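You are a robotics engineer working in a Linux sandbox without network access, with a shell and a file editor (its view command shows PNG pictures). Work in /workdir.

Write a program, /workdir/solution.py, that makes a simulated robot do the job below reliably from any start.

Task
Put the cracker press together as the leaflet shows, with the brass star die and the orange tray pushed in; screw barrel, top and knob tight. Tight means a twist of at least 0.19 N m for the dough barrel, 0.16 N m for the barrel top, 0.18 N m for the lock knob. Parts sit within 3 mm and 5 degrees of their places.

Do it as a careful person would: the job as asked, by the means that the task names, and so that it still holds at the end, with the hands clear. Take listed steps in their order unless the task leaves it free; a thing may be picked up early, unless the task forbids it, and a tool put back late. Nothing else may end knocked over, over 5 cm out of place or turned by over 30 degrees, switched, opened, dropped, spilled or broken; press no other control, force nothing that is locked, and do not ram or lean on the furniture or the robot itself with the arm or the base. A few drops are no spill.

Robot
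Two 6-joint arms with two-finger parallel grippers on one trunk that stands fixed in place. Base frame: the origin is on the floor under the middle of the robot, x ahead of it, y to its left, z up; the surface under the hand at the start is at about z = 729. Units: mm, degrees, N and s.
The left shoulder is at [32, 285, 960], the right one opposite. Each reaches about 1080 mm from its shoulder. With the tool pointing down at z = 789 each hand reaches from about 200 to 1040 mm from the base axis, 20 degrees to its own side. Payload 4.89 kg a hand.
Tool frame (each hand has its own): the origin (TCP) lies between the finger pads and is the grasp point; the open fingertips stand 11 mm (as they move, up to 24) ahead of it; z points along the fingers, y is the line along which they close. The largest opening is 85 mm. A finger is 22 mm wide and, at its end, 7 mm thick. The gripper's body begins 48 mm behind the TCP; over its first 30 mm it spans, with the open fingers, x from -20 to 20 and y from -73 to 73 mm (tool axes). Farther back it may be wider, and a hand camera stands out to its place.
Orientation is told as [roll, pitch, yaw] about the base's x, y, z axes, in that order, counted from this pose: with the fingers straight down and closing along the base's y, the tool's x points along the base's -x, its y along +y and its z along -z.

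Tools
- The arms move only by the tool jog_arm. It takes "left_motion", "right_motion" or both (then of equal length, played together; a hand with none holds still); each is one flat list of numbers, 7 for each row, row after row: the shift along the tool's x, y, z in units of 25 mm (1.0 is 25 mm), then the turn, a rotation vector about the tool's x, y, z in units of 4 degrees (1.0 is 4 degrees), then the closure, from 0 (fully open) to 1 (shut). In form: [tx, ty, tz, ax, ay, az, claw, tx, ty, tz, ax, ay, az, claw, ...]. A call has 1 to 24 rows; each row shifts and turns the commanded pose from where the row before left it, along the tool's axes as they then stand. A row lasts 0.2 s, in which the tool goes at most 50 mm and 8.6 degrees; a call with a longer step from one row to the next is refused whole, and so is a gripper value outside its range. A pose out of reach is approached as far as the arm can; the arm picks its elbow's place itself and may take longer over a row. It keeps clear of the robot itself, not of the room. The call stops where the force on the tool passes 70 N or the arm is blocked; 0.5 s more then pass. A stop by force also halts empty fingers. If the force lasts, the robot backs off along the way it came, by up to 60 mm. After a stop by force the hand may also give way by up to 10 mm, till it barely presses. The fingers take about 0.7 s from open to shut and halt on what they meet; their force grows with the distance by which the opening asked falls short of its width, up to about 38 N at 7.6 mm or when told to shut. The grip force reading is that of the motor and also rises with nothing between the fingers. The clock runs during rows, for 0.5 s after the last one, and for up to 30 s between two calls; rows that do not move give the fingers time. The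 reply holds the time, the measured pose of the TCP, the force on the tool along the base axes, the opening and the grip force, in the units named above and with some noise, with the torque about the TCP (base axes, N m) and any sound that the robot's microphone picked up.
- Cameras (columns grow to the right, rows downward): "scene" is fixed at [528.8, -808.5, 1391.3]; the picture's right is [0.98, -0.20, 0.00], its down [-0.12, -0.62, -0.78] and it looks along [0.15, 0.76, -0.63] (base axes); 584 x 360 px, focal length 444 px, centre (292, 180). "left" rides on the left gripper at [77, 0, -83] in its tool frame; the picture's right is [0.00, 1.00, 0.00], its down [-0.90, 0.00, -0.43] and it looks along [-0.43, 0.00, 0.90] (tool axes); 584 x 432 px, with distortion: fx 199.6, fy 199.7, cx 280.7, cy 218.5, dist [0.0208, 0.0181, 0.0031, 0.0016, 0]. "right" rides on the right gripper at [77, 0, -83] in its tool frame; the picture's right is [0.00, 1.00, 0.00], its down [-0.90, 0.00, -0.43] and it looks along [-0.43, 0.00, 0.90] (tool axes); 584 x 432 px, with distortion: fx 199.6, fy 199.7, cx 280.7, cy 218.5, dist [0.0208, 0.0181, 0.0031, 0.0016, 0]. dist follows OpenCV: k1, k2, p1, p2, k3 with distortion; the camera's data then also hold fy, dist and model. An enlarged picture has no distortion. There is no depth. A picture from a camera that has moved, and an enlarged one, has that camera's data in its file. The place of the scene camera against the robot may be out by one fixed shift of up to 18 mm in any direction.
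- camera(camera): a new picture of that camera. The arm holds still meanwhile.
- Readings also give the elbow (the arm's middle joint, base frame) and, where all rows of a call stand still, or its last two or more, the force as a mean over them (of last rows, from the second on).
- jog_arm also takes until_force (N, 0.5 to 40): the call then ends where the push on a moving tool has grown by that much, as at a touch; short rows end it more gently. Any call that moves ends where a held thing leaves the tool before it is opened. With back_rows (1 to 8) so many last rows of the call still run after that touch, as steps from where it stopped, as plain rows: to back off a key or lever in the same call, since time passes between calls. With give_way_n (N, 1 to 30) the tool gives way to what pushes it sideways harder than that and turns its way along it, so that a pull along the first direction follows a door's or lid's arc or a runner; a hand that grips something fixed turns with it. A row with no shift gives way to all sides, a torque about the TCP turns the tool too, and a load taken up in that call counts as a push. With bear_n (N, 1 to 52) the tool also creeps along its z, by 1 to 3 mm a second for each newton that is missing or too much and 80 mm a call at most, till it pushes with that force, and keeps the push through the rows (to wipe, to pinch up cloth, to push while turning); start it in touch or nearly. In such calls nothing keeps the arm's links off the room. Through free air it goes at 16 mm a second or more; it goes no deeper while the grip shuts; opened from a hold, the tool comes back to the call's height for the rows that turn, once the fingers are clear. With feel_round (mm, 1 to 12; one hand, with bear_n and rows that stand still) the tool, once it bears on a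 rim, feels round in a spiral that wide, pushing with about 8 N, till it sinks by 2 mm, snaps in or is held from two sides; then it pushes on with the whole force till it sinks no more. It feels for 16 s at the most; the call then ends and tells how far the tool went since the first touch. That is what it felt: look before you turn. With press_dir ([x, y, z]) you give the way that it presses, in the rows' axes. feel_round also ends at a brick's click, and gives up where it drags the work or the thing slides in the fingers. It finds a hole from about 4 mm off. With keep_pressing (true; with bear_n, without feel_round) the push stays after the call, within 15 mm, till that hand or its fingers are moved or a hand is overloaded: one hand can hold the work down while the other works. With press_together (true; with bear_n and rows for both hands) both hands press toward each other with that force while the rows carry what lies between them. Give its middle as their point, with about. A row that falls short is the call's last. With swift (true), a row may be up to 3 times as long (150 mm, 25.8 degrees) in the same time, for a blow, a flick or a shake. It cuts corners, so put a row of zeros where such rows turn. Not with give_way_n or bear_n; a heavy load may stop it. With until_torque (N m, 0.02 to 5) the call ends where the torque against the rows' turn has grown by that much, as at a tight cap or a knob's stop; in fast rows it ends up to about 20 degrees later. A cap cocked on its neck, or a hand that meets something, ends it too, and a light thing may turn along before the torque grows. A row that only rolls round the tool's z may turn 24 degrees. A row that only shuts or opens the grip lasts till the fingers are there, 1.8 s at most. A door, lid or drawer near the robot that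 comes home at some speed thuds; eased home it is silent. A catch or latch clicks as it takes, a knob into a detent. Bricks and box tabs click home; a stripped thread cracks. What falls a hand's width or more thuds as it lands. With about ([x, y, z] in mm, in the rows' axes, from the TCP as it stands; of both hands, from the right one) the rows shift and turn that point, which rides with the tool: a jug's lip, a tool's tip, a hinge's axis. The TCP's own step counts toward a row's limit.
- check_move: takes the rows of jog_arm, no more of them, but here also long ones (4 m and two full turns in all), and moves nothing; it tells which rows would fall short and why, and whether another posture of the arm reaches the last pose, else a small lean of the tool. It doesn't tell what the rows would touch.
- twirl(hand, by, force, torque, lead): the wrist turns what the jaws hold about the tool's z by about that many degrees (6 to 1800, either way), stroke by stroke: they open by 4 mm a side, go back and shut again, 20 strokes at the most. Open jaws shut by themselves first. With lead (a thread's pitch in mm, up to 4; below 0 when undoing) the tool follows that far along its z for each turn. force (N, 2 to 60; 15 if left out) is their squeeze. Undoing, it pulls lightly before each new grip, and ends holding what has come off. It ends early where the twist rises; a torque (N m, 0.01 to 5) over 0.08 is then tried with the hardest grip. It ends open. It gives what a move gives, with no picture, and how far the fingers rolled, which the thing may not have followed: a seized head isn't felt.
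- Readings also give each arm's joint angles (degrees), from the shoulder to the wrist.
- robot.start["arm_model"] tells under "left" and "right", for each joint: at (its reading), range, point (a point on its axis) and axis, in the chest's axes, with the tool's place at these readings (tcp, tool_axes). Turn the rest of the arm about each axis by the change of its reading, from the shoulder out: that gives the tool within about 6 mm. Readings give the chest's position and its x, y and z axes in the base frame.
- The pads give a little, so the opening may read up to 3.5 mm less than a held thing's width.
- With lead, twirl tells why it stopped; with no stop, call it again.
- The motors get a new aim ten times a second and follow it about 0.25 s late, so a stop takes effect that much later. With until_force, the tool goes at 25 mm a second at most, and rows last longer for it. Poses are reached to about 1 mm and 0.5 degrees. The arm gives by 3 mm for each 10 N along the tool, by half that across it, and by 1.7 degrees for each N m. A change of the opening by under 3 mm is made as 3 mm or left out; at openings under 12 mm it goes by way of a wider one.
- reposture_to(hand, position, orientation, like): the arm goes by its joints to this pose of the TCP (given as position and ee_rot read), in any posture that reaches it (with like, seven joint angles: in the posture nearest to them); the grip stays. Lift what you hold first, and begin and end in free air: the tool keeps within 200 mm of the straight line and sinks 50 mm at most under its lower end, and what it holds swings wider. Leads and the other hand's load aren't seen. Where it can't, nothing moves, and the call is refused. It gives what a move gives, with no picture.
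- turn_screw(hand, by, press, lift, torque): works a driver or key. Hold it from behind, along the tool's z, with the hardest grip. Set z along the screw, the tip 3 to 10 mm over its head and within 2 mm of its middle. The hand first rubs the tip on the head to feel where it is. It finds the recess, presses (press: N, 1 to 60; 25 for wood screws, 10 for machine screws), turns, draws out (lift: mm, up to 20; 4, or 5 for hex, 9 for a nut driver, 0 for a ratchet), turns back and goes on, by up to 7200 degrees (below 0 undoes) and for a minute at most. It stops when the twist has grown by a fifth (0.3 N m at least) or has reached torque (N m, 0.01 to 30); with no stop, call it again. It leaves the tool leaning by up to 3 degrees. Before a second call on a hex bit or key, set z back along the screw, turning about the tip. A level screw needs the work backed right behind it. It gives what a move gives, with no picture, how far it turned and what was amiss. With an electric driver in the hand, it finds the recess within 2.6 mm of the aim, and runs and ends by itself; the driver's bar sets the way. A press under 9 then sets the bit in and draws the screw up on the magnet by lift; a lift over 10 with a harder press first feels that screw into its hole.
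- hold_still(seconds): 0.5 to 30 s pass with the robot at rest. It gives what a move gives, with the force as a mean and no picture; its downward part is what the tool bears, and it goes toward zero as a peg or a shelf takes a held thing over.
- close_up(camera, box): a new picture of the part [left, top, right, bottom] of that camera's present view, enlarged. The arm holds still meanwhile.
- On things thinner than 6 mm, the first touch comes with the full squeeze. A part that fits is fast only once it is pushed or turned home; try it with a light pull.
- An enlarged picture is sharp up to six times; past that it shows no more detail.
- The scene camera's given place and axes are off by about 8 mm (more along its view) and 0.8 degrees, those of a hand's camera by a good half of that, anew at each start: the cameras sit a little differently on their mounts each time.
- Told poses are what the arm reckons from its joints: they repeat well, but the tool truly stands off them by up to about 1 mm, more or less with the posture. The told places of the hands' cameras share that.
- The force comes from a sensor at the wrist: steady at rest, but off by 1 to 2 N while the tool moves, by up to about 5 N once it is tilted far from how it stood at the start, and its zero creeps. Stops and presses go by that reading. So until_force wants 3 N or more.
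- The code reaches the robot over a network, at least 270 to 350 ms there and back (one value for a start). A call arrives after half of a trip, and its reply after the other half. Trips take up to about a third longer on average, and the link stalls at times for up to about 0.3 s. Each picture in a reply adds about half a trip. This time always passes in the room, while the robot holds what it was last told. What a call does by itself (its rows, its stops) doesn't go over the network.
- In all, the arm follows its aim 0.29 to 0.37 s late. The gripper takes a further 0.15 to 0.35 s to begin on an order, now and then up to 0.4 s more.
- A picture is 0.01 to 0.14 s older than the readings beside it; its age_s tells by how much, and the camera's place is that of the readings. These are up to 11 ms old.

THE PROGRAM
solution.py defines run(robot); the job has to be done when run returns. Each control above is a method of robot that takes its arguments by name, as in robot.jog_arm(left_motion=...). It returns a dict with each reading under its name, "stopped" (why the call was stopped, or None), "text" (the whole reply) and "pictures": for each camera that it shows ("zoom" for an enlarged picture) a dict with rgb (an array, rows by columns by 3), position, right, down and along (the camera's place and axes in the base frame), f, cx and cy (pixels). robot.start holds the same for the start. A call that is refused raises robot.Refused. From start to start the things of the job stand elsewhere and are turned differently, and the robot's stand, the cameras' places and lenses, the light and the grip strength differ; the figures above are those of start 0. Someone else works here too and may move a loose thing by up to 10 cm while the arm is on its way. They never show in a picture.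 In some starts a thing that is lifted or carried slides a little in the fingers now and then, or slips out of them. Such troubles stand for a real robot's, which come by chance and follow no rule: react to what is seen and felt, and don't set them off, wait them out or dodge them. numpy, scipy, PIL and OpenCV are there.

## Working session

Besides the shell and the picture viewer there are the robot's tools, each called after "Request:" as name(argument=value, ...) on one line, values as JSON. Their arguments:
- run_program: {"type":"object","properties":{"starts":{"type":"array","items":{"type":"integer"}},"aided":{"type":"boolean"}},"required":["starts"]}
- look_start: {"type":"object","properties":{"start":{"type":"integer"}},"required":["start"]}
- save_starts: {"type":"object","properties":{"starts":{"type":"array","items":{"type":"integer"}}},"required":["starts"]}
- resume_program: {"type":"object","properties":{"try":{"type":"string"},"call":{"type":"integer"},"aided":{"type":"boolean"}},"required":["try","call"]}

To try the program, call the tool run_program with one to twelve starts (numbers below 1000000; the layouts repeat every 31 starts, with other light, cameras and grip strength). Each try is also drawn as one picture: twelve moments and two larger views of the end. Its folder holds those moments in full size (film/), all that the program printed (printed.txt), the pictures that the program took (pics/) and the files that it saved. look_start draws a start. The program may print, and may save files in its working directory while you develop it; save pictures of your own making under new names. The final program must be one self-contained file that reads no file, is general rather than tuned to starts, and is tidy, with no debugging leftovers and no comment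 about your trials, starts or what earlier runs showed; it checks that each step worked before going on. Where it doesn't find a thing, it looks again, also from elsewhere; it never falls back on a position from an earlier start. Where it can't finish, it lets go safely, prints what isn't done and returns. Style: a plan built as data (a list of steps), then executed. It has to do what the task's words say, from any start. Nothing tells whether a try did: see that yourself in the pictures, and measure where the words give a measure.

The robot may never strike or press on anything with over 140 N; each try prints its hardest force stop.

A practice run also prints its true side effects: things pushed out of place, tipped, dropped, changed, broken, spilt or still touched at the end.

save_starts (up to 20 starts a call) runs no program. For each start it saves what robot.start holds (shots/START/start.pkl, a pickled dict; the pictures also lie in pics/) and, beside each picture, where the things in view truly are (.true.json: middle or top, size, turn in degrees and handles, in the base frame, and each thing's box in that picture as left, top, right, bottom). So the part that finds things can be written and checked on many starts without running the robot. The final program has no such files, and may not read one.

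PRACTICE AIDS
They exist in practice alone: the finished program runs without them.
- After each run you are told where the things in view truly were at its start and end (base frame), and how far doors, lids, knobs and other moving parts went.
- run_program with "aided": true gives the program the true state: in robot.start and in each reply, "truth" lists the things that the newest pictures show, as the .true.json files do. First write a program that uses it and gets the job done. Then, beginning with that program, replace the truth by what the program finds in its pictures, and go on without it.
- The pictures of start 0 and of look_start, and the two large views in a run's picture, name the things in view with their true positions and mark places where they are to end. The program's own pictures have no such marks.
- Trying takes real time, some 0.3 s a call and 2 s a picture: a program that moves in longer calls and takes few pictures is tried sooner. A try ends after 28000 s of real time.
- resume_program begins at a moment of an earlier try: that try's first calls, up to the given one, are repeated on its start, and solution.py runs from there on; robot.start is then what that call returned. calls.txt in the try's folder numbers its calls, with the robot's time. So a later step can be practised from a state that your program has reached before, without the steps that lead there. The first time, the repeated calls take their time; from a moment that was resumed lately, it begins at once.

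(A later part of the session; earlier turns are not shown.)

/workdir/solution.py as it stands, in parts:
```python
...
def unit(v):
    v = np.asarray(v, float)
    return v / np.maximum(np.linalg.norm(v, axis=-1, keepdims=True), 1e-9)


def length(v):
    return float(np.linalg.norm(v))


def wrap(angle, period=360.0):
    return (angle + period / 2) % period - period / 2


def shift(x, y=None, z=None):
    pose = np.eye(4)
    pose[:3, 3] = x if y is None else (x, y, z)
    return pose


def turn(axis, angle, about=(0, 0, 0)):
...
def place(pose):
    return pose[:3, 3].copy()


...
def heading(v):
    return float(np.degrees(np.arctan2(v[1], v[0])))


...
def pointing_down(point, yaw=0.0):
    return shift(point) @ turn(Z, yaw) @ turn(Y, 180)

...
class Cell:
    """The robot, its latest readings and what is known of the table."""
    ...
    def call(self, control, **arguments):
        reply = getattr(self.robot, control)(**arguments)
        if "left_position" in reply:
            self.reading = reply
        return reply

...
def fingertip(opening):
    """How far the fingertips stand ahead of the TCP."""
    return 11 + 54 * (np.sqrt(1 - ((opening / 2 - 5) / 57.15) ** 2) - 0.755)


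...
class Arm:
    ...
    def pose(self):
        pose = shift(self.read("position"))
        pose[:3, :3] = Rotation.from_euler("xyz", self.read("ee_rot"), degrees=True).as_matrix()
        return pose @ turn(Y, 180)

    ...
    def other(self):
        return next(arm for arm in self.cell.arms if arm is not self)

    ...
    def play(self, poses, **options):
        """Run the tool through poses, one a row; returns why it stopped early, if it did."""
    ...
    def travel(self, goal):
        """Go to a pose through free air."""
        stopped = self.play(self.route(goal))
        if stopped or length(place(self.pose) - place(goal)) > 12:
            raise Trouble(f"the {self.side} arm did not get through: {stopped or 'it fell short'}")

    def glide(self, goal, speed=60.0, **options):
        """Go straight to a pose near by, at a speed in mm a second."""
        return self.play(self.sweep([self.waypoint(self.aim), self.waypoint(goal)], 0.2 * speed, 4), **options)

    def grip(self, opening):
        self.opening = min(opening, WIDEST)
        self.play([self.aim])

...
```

View /workdir/tmp/a.png

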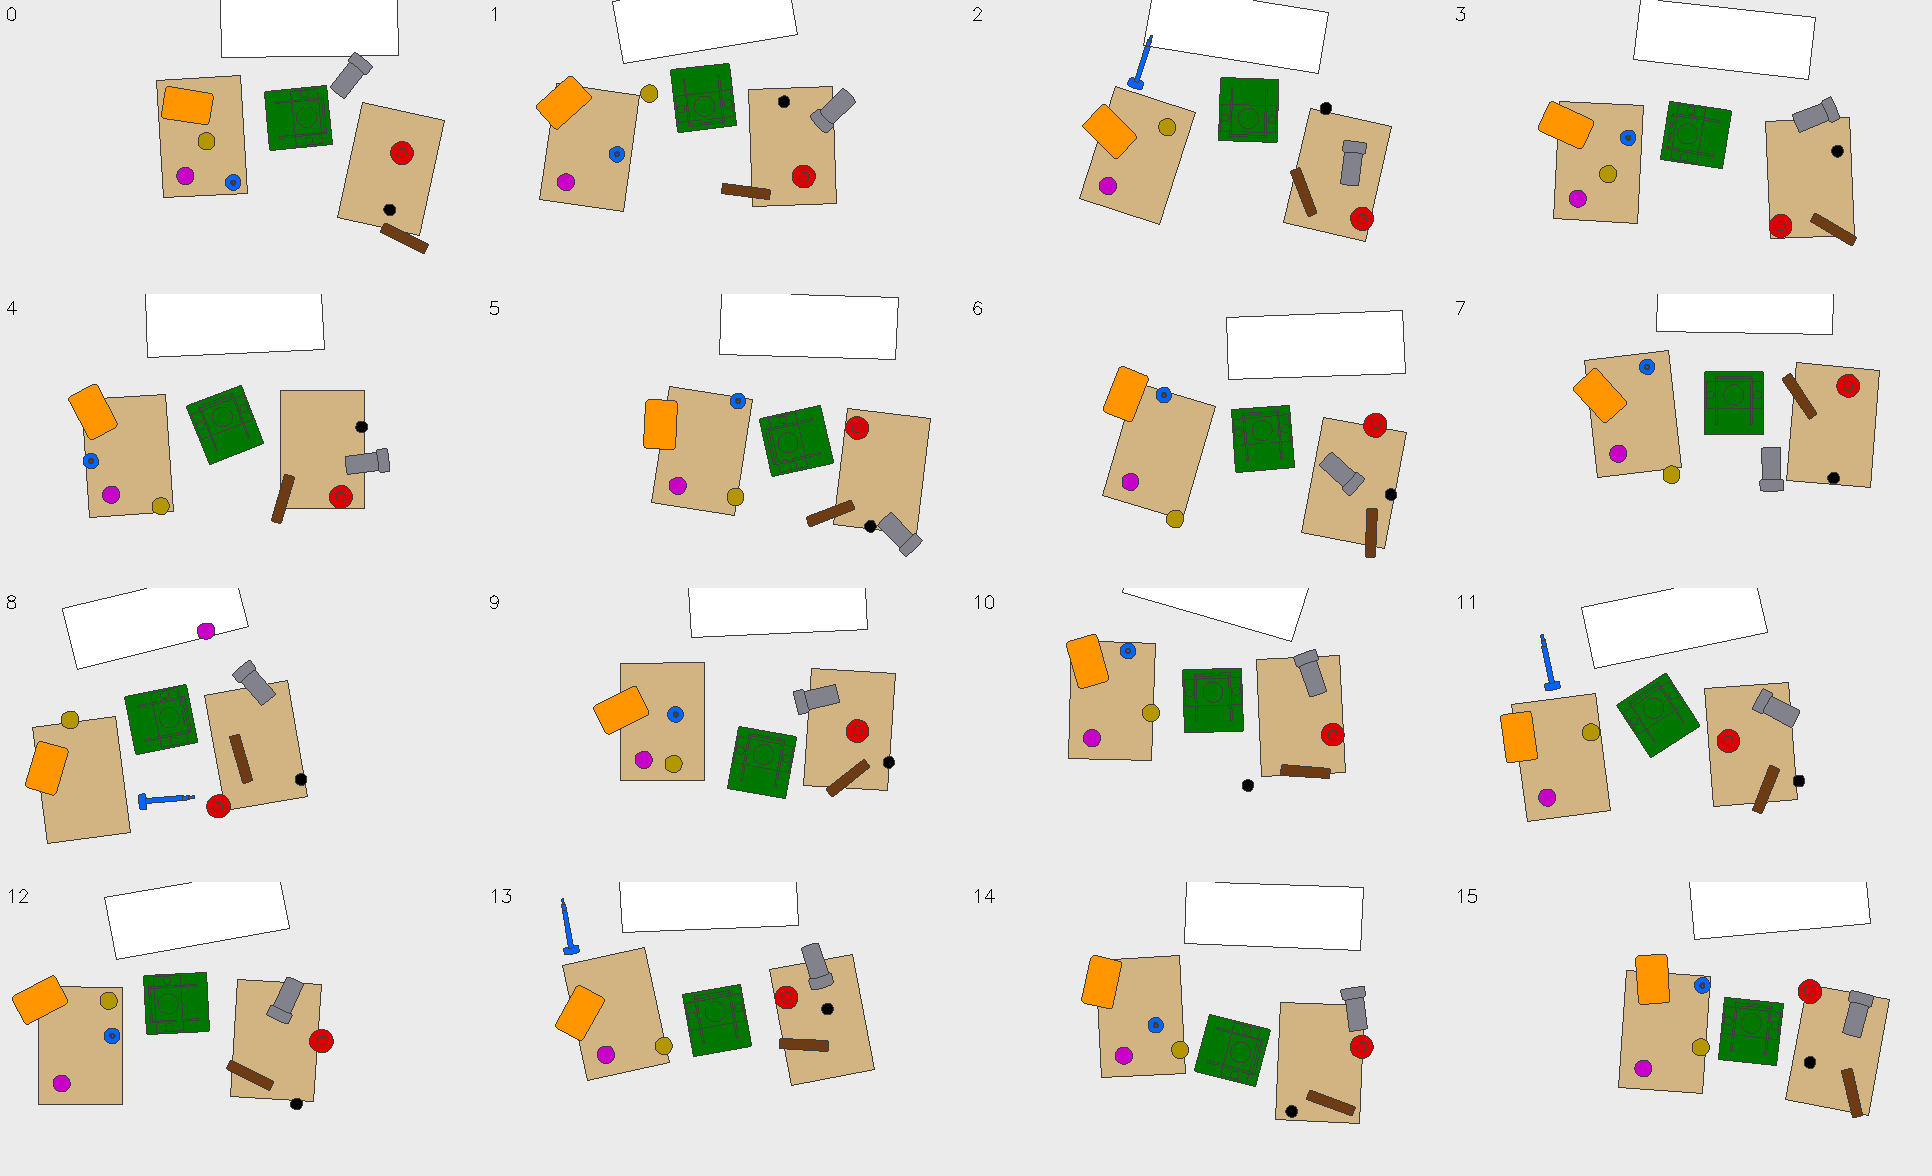

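```bash
cd /workdir && cat > dev/aid.py <<'E'
np.set_printoptions(precision=2,suppress=True,linewidth=200)
def T(r,name): return next(t for t in r['truth'] if t['name']==name)
def show(arm,tag=''):
    r=arm.cell.reading; h=arm.side
    print(tag,r['clock'],r[h+'_position'],r[h+'_ee_rot'],'F',r[h+'_ft_force'],'T',r[h+'_torque'],'w',r[h+'_width'],r[h+'_grasp_force'],(r.get('stopped') or '')[:90])
def stand_truth(cell,arm=None):
    t=T(cell.robot.camera(camera=arm.side if arm else 'scene'),'press stand'); print('   stand',t['centre'],t['yaw'],t.get('tilt'),t['foot_top_z'])
    return shift(*t['centre'][:2],t['foot_top_z'][0])@turn(Z,t['yaw'])@shift(0,20,0)
E
cat > dev/x1.py <<'E'
def run(robot):
    cell=Cell(robot); st=cell.things['stand']; st.pose=stand_truth(cell); cell.table=st.pose[2,3]
    arm=min(cell.arms,key=lambda a:length(a.base-st.middle))
    arm.other.travel(pointing_down((430,400*arm.inward,1080)))
    out=unit((place(st.pose)-arm.base)*(1,1,0))
    for kind in ('ring','bridge'):
        p=25
        def G():
            if kind=='ring': return pointing_down(place(st.pose)+Z*(81.5+11*np.sin(np.radians(p))+10*np.cos(np.radians(p))),heading(out))@turn(Y,-p)@shift(0,0,10-fingertip(47))
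            return pointing_down(place(st.pose)+Z*75,heading(out)+wrap(heading(st.pose[:3,0])-heading(out),180))@turn(Y,-p)@shift(0,0,20-fingertip(64))
        for k in range(3):
            arm.travel(G()@shift(0,0,-60)); cell.call('hold_still',seconds=1); st.pose=stand_truth(cell,arm)
        arm.glide(G(),until_force=6); cell.call('hold_still',seconds=.5); show(arm); arm.grip(0); show(arm,kind)
        up=lambda:[float(v) for v in arm.pose[2,:3]]
        arm.play([arm.aim]*6,bear_n=12,press_dir=up()); show(arm,'lift'); stand_truth(cell,arm)
        for d,a in ((-25,0),(-25,0),(0,25),(25,-25),(25,0)):
            arm.glide(shift(d,0,0)@turn(Z,a,place(arm.aim))@arm.aim,25,bear_n=12,press_dir=up()); show(arm,f'{d} {a}'); st.pose=stand_truth(cell,arm)
        print(cell.reading['text'][-300:])
        arm.glide(shift(0,0,-3)@arm.aim); show(arm); arm.grip(85); arm.glide(arm.aim@shift(0,0,-60)); st.pose=stand_truth(cell,arm)
E
cat src/0*.py dev/aid.py dev/x1.py > solution.py
```

```text
(no output)
```

Request:
run_program(starts=[14,2], aided=true)

```text
start 14: the program ran to its end; ended at 104 s after 58 calls; force stops 0; side effects: none; picture: runs/027_start14/film.png
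truly, at the start (base frame, mm): press stand middle [749.0, -15.0, 782.0], turned 165.0 degrees; catch tray middle [912.0, 297.0, 753.0], turned -103.0 degrees; star die middle [750.0, 109.0, 750.0], turned 4.0 degrees; plunger middle [809.0, 168.0, 809.0], turned -87.0 degrees; plunger handle middle [623.0, -249.0, 752.0], turned -110.0 degrees; dough barrel middle [847.0, -308.0, 765.0], turned 99.0 degrees; barrel top middle [758.0, -322.0, 755.0], turned 132.0 degrees; lock knob middle [604.0, -156.0, 752.0], turned -140.0 degrees; brown mailer left inner wall middle [659.0, -537.0, 737.0], turned to 0.0 degrees (shut 90.0, open 0.0); brown mailer left wall top middle [656.0, -566.0, 737.0], turned to 0.0 degrees (shut 90.0, open 0.0); press parts board middle [720.0, -222.0, 740.0], turned -92.0 degrees; ribbon die middle [736.0, 244.0, 750.0], turned -62.0 degrees; brown mailer left outer wall middle [652.0, -596.0, 737.0], turned to 0.0 degrees (shut 90.0, open 0.0); brown mailer left front ear middle [566.0, -590.0, 737.0], turned to -0.0 degrees (shut 90.0, open 0.0); brown mailer left back ear middle [738.0, -608.0, 737.0], turned to 0.0 degrees (shut 90.0, open 0.0); press parts board middle [829.0, 204.0, 740.0], turned -87.0 degrees
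truly, at the end (base frame, mm): press stand middle [733.0, -15.0, 782.0], turned 163.0 degrees; catch tray middle [912.0, 297.0, 753.0], turned -103.0 degrees; star die middle [750.0, 109.0, 750.0], turned 4.0 degrees; plunger middle [809.0, 168.0, 809.0], turned -87.0 degrees; plunger handle middle [623.0, -249.0, 752.0], turned -110.0 degrees; dough barrel middle [847.0, -308.0, 765.0], turned 99.0 degrees; barrel top middle [758.0, -322.0, 755.0], turned 132.0 degrees; lock knob middle [604.0, -156.0, 752.0], turned -140.0 degrees; press parts board middle [720.0, -222.0, 740.0], turned -92.0 degrees; press parts board middle [829.0, 204.0, 740.0], turned -87.0 degrees; ribbon die middle [736.0, 244.0, 750.0], turned -62.0 degrees; press leaflet middle [1093.0, -114.0, 868.0], turned -92.0 degrees
truly, parts that move: brown mailer left inner wall turns from 90 (shut) to 0 (open) degrees: 0 at the start, 0 to 0 on the way, 0 at the end; brown mailer left wall top turns from 90 (shut) to 0 (open) degrees: 0 at the start, 0 to 0 on the way, 0 at the end; brown mailer left outer wall turns from 90 (shut) to 0 (open) degrees: 0 at the start, 0 to 0 on the way, 0 at the end; brown mailer left front ear turns from 90 (shut) to 0 (open) degrees: -0 at the start, -0 to -0 on the way, -0 at the end; brown mailer left back ear turns from 90 (shut) to 0 (open) degrees: 0 at the start, 0 to 0 on the way, 0 at the end; brown mailer left lid wing turns from 90 (shut) to 0 (open) degrees: 0 at the start, 0 to 0 on the way, 0 at the end
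.03] w 0.0 19.1 
   stand [738.0, -16.0, 782.0] 162.0 0 [736.0, 828.0]
25 0 45.8 [746.9, -39.4, 1054.3] [-0.2, -25.1, 29.5] F [-0.6, -0.3, -0.3] T [0.01, -0.11, -0.05] w 0.0 18.9 
   stand [738.0, -16.0, 782.0] 162.0 0 [736.0, 828.0]
_width: 0.0
right_grasp_force: 18.9
right_joint angles: [17.7, 28.1, 0.0, 77.2, 130.0, 85.2, -10.7]
right_elbow: [249.0, -353.0, 1334.9]
right joints allow a turn about the tool's z of: [180.0, -160.0]
chest position: [0.0, -0.1, 959.9]
chest axes: [[1.0, 0.0, 0.0], [0.0, 1.0, 0.0], [0.0, 0.0, 1.0]]
 48.2 [746.9, -39.7, 1051.6] [-0.2, -25.2, 29.5] F [-0.9, -0.2, -0.1] T [0.01, -0.12, -0.06] w 0.0 19.1 
   stand [738.0, -16.0, 782.0] 162.0 0 [736.0, 828.0]
   stand [738.0, -16.0, 782.0] 162.0 0 [736.0, 828.0]
   stand [738.0, -16.0, 782.0] 162.0 0 [736.0, 828.0]
   stand [738.0, -16.0, 782.0] 162.0 0 [736.0, 828.0]
 73.1 [733.4, -35.2, 808.8] [0.1, -25.1, -18.3] F [-0.1, 0.9, 1.1] T [-0.12, 0.04, -0.03] w 85.2 0.1 
bridge 75.6 [733.5, -35.4, 808.9] [0.1, -25.2, -18.2] F [0.0, 2.1, 0.7] T [-0.62, 0.19, -0.47] w 63.6 23.7 
lift 77.8 [733.6, -35.8, 809.2] [0.0, -24.7, -18.0] F [-2.1, 1.9, -16.5] T [-0.03, 0.07, 0.08] w 63.6 23.8 
   stand [738.0, -16.0, 782.0] 162.0 0 [736.0, 828.0]
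-25 0 81.0 [711.4, -36.1, 810.9] [0.1, -25.2, -18.4] F [4.6, -0.3, -11.5] T [-0.2, 0.13, -0.15] w 64.0 23.4 
   stand [718.0, -17.0, 782.0] 161.0 0 [736.0, 828.0]
-25 0 84.2 [686.3, -35.9, 812.4] [0.1, -25.1, -18.4] F [4.8, 1.2, -11.7] T [-0.29, 0.12, -0.12] w 64.0 23.3 
   stand [694.0, -18.0, 782.0] 161.0 0 [736.0, 828.0]
0 25 88.5 [683.3, -35.3, 819.7] [-0.1, -25.2, 6.2] F [1.5, 0.9, -8.0] T [0.14, 0.04, -0.58] w 64.4 24.0 
   stand [685.0, -15.0, 782.0] -175.0 0 [736.0, 828.0]
25 -25 92.7 [707.8, -35.6, 825.3] [-0.5, -24.7, -17.2] F [-6.6, -1.5, -9.3] T [-0.22, 0.07, 0.29] w 64.0 23.8 
   stand [709.0, -15.0, 782.0] 163.0 0 [736.0, 828.0]
25 0 96.0 [732.7, -35.7, 825.9] [-0.5, -24.7, -17.7] F [-4.0, 1.4, -12.9] T [-0.3, 0.19, 0.08] w 64.0 24.0 
   stand [732.0, -15.0, 782.0] 162.0 0 [736.0, 828.0]
64.0
right_grasp_force: 24.0
right_joint angles: [25.0, 44.8, 0.0, 84.3, 147.5, 106.8, 40.0]
right_elbow: [328.8, -287.0, 1261.0]
right joints allow a turn about the tool's z of: [130.0, -210.0]
chest position: [0.2, -0.1, 959.9]
chest axes: [[1.0, 0.0, -0.0002], [0.0, 1.0, 0.0], [0.0002, 0.0, 1.0]]
 98.7 [733.4, -36.0, 826.4] [-0.1, -25.0, -17.5] F [-7.4, 0.9, -6.0] T [-0.3, 0.14, -0.22] w 64.0 23.9 
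   stand [733.0, -15.0, 782.0] 163.0 0 [736.0, 828.0]

start 2: the program ran to its end; ended at 106 s after 58 calls; force stops 0; side effects: none; picture: runs/027_start2/film.png
truly, at the start (base frame, mm): press stand middle [888.0, -53.0, 781.0], turned 89.0 degrees; catch tray middle [838.0, 278.0, 752.0], turned -44.0 degrees; star die middle [848.0, 141.0, 749.0], turned 36.0 degrees; plunger middle [1006.0, 199.0, 769.0], turned 149.0 degrees; plunger handle middle [694.0, -184.0, 751.0], turned 21.0 degrees; dough barrel middle [763.0, -300.0, 769.0], turned 173.0 degrees; barrel top middle [629.0, -322.0, 754.0], turned 54.0 degrees; lock knob middle [893.0, -237.0, 747.0], turned 113.0 degrees; brown mailer left inner wall middle [661.0, -547.0, 736.0], turned to 0.0 degrees (shut 90.0, open 0.0); brown mailer left wall top middle [657.0, -577.0, 736.0], turned to 0.0 degrees (shut 90.0, open 0.0); brown mailer left front ear middle [567.0, -599.0, 736.0], turned to -0.0 degrees (shut 90.0, open 0.0); brown mailer left outer wall middle [654.0, -606.0, 736.0], turned to 0.0 degrees (shut 90.0, open 0.0); press parts board middle [735.0, -265.0, 739.0], turned -103.0 degrees; brown mailer left back ear middle [740.0, -620.0, 736.0], turned to 0.0 degrees (shut 90.0, open 0.0); ribbon die middle [708.0, 282.0, 749.0], turned -83.0 degrees; press parts board middle [779.0, 211.0, 739.0], turned -108.0 degrees
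truly, at the end (base frame, mm): press stand middle [878.0, -49.0, 781.0], turned 88.0 degrees; catch tray middle [838.0, 278.0, 752.0], turned -44.0 degrees; star die middle [848.0, 141.0, 749.0], turned 36.0 degrees; plunger middle [1006.0, 199.0, 769.0], turned 149.0 degrees; plunger handle middle [694.0, -184.0, 751.0], turned 21.0 degrees; dough barrel middle [763.0, -300.0, 769.0], turned 173.0 degrees; barrel top middle [629.0, -322.0, 754.0], turned 54.0 degrees; lock knob middle [893.0, -237.0, 747.0], turned 113.0 degrees; press leaflet middle [1105.0, -26.0, 867.0], turned -99.0 degrees; press parts board middle [735.0, -265.0, 739.0], turned -103.0 degrees; press parts board middle [779.0, 211.0, 739.0], turned -108.0 degrees; ribbon die middle [708.0, 282.0, 749.0], turned -83.0 degrees
truly, parts that move: brown mailer left inner wall turns from 90 (shut) to 0 (open) degrees: 0 at the start, 0 to 0 on the way, 0 at the end; brown mailer left wall top turns from 90 (shut) to 0 (open) degrees: 0 at the start, 0 to 0 on the way, 0 at the end; brown mailer left front ear turns from 90 (shut) to 0 (open) degrees: -0 at the start, -0 to -0 on the way, -0 at the end; brown mailer left outer wall turns from 90 (shut) to 0 (open) degrees: 0 at the start, 0 to 0 on the way, 0 at the end; brown mailer left back ear turns from 90 (shut) to 0 (open) degrees: 0 at the start, 0 to 0 on the way, 0 at the end; brown mailer front wall turns from 90 (shut) to 0 (open) degrees: 0 at the start, 0 to 0 on the way, 0 at the end
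-1.4, 0.0] T [0.2, 0.19, 0.13] w 0.0 24.5 
   stand [879.0, -53.0, 781.0] 88.0 0 [735.0, 827.0]
25 0 46.6 [872.7, -54.3, 1082.2] [-0.2, -25.7, 24.6] F [1.8, -1.8, 0.2] T [0.23, 0.26, 0.15] w 0.0 24.2 
   stand [879.0, -53.0, 781.0] 88.0 0 [735.0, 827.0]
t_width: 0.0
right_grasp_force: 24.2
right_joint angles: [14.4, 43.5, 0.0, 48.1, 116.9, 85.8, -9.2]
right_elbow: [341.0, -340.0, 1267.9]
right joints allow a turn about the tool's z of: [180.0, -160.0]
chest position: [0.0, -0.0, 960.0]
chest axes: [[1.0, 0.0, 0.0], [0.0, 1.0, 0.0], [0.0, 0.0, 1.0]]
 49.1 [872.7, -54.2, 1079.9] [-0.2, -25.7, 24.6] F [1.4, -2.0, -0.1] T [0.26, 0.2, 0.15] w 0.0 24.4 
   stand [879.0, -53.0, 781.0] 88.0 0 [735.0, 827.0]
   stand [879.0, -53.0, 781.0] 88.0 0 [735.0, 827.0]
   stand [879.0, -53.0, 781.0] 88.0 0 [735.0, 827.0]
   stand [879.0, -53.0, 781.0] 88.0 0 [735.0, 827.0]
 75.1 [859.5, -52.0, 807.9] [0.0, -25.1, 88.3] F [1.5, -1.2, -0.3] T [0.18, 0.18, 0.08] w 85.2 0.1 
bridge 77.3 [858.4, -52.0, 808.1] [0.3, -24.9, 88.1] F [-3.2, -3.4, 1.4] T [0.18, 0.92, 0.72] w 63.6 29.9 
lift 79.5 [858.7, -51.5, 808.2] [0.3, -24.6, 87.9] F [1.8, -2.5, -13.3] T [-0.05, 0.65, 0.37] w 63.6 29.7 
   stand [879.0, -52.0, 781.0] 88.0 0 [735.0, 827.0]
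-25 0 82.7 [836.0, -51.6, 809.0] [0.1, -24.8, 88.4] F [6.0, -3.1, -11.7] T [0.15, 0.08, 0.08] w 63.6 29.7 
   stand [856.0, -52.0, 781.0] 89.0 0 [735.0, 827.0]
-25 0 86.0 [809.9, -51.2, 810.2] [0.1, -24.7, 88.0] F [4.1, -2.2, -12.6] T [0.14, -0.21, -0.05] w 64.0 30.3 
   stand [830.0, -51.0, 781.0] 88.0 0 [735.0, 827.0]
0 25 90.3 [809.3, -51.0, 814.3] [-0.3, -24.5, 112.2] F [1.1, -3.6, -10.6] T [0.33, -0.39, -0.52] w 64.0 29.9 
   stand [829.0, -45.0, 781.0] 112.0 0 [735.0, 827.0]
25 -25 94.6 [832.4, -47.9, 816.5] [0.3, -24.4, 88.7] F [-3.7, 1.1, -8.8] T [0.13, 0.35, 0.34] w 64.0 29.8 
   stand [853.0, -47.0, 781.0] 89.0 0 [735.0, 827.0]
25 0 97.9 [856.8, -49.0, 817.9] [0.3, -24.6, 87.8] F [-5.6, -0.9, -10.4] T [-0.02, 0.03, -0.06] w 64.0 29.8 
   stand [877.0, -49.0, 781.0] 88.0 0 [735.0, 827.0]
: 64.0
right_grasp_force: 29.8
right_joint angles: [9.6, 59.3, 0.0, 52.9, 117.2, 65.9, -77.2]
right_elbow: [418.9, -352.0, 1176.9]
right joints allow a turn about the tool's z of: [250.0, -90.0]
chest position: [0.1, -0.0, 960.0]
chest axes: [[1.0, 0.0, -0.0002], [0.0, 1.0, 0.0], [0.0002, 0.0, 1.0]]
 100.4 [857.3, -49.0, 818.2] [0.2, -24.6, 87.8] F [-6.7, -1.9, -4.2] T [0.16, 0.19, 0.21] w 64.0 29.6 
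   stand [878.0, -49.0, 781.0] 88.0 0 [735.0, 827.0]
```

```bash
cd /workdir && for s in 14 2; do head -14 runs/027_start$s/printed.txt | cut -c1-220; done
```

```text
   stand [749.0, -15.0, 782.0] 165.0 0 [736.0, 828.0]
   stand [749.0, -15.0, 782.0] 165.0 0 [736.0, 828.0]
   stand [749.0, -15.0, 782.0] 165.0 0 [736.0, 828.0]
   stand [749.0, -15.0, 782.0] 165.0 0 [736.0, 828.0]
 23.4 [740.3, -36.9, 841.1] [-0.1, -24.9, 29.4] F [-1.2, -1.1, 0.0] T [0.13, -0.16, 0.01] w 85.2 0.1 
ring 25.9 [740.5, -37.3, 841.0] [-0.2, -24.9, 29.4] F [0.0, -4.2, 0.4] T [0.21, -0.07, -0.08] w 46.8 24.2 
lift 28.1 [739.6, -37.5, 841.7] [-0.1, -24.5, 29.2] F [2.9, -2.2, -12.2] T [0.05, -0.12, -0.13] w 46.8 23.9 
   stand [749.0, -15.0, 782.0] 165.0 0 [736.0, 828.0]
-25 0 30.9 [720.6, -38.7, 853.1] [-0.5, -25.3, 29.6] F [0.1, -0.6, -0.1] T [0.05, -0.01, 0.0] w 8.0 1.6 stopped in row 8 (right hand): the held thing left the tool; the commanded pose is now the
   stand [738.0, -16.0, 782.0] 162.0 0 [736.0, 828.0]
-25 0 34.1 [697.0, -40.1, 895.8] [-0.5, -25.3, 29.6] F [-0.8, -0.3, -0.6] T [0.02, -0.15, -0.05] w 0.0 19.2 
   stand [738.0, -16.0, 782.0] 162.0 0 [736.0, 828.0]
0 25 38.4 [697.5, -40.3, 955.7] [-0.3, -25.2, 54.5] F [-0.8, -0.9, -1.3] T [0.14, -0.16, -0.06] w 0.0 19.3 
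   stand [738.0, -16.0, 782.0] 162.0 0 [736.0, 828.0]
   stand [888.0, -53.0, 781.0] 89.0 0 [735.0, 827.0]
   stand [888.0, -53.0, 781.0] 89.0 0 [735.0, 827.0]
   stand [888.0, -53.0, 781.0] 89.0 0 [735.0, 827.0]
   stand [888.0, -53.0, 781.0] 89.0 0 [735.0, 827.0]
 23.9 [863.4, -55.1, 840.8] [-0.1, -25.1, 24.5] F [1.7, -2.1, 0.3] T [0.26, 0.24, 0.17] w 85.2 0.0 
ring 26.3 [863.2, -54.5, 840.6] [-0.1, -25.1, 24.6] F [1.2, -3.0, 0.8] T [0.58, 0.33, 0.22] w 46.8 30.3 
lift 28.5 [864.0, -53.9, 842.8] [-0.1, -24.8, 24.6] F [-2.1, -2.7, -13.5] T [0.24, 0.36, 0.21] w 46.8 29.5 
   stand [889.0, -52.0, 782.0] 88.0 1 [735.0, 828.0]
-25 0 31.4 [847.5, -54.6, 852.2] [-0.3, -25.7, 24.7] F [1.5, -2.1, 0.4] T [0.27, 0.22, 0.16] w 15.2 1.6 stopped in row 8 (right hand): the held thing left the tool; the commanded pose is now the
   stand [879.0, -53.0, 781.0] 88.0 0 [735.0, 827.0]
-25 0 34.7 [822.4, -54.9, 897.2] [-0.3, -25.6, 24.6] F [1.5, -1.6, 0.0] T [0.22, 0.2, 0.13] w 0.0 24.8 
   stand [879.0, -53.0, 781.0] 88.0 0 [735.0, 827.0]
0 25 39.0 [822.7, -54.7, 967.7] [-0.4, -25.5, 49.8] F [2.0, -2.2, -0.7] T [0.32, 0.24, 0.16] w 0.0 24.0 
   stand [879.0, -53.0, 781.0] 88.0 0 [735.0, 827.0]
```

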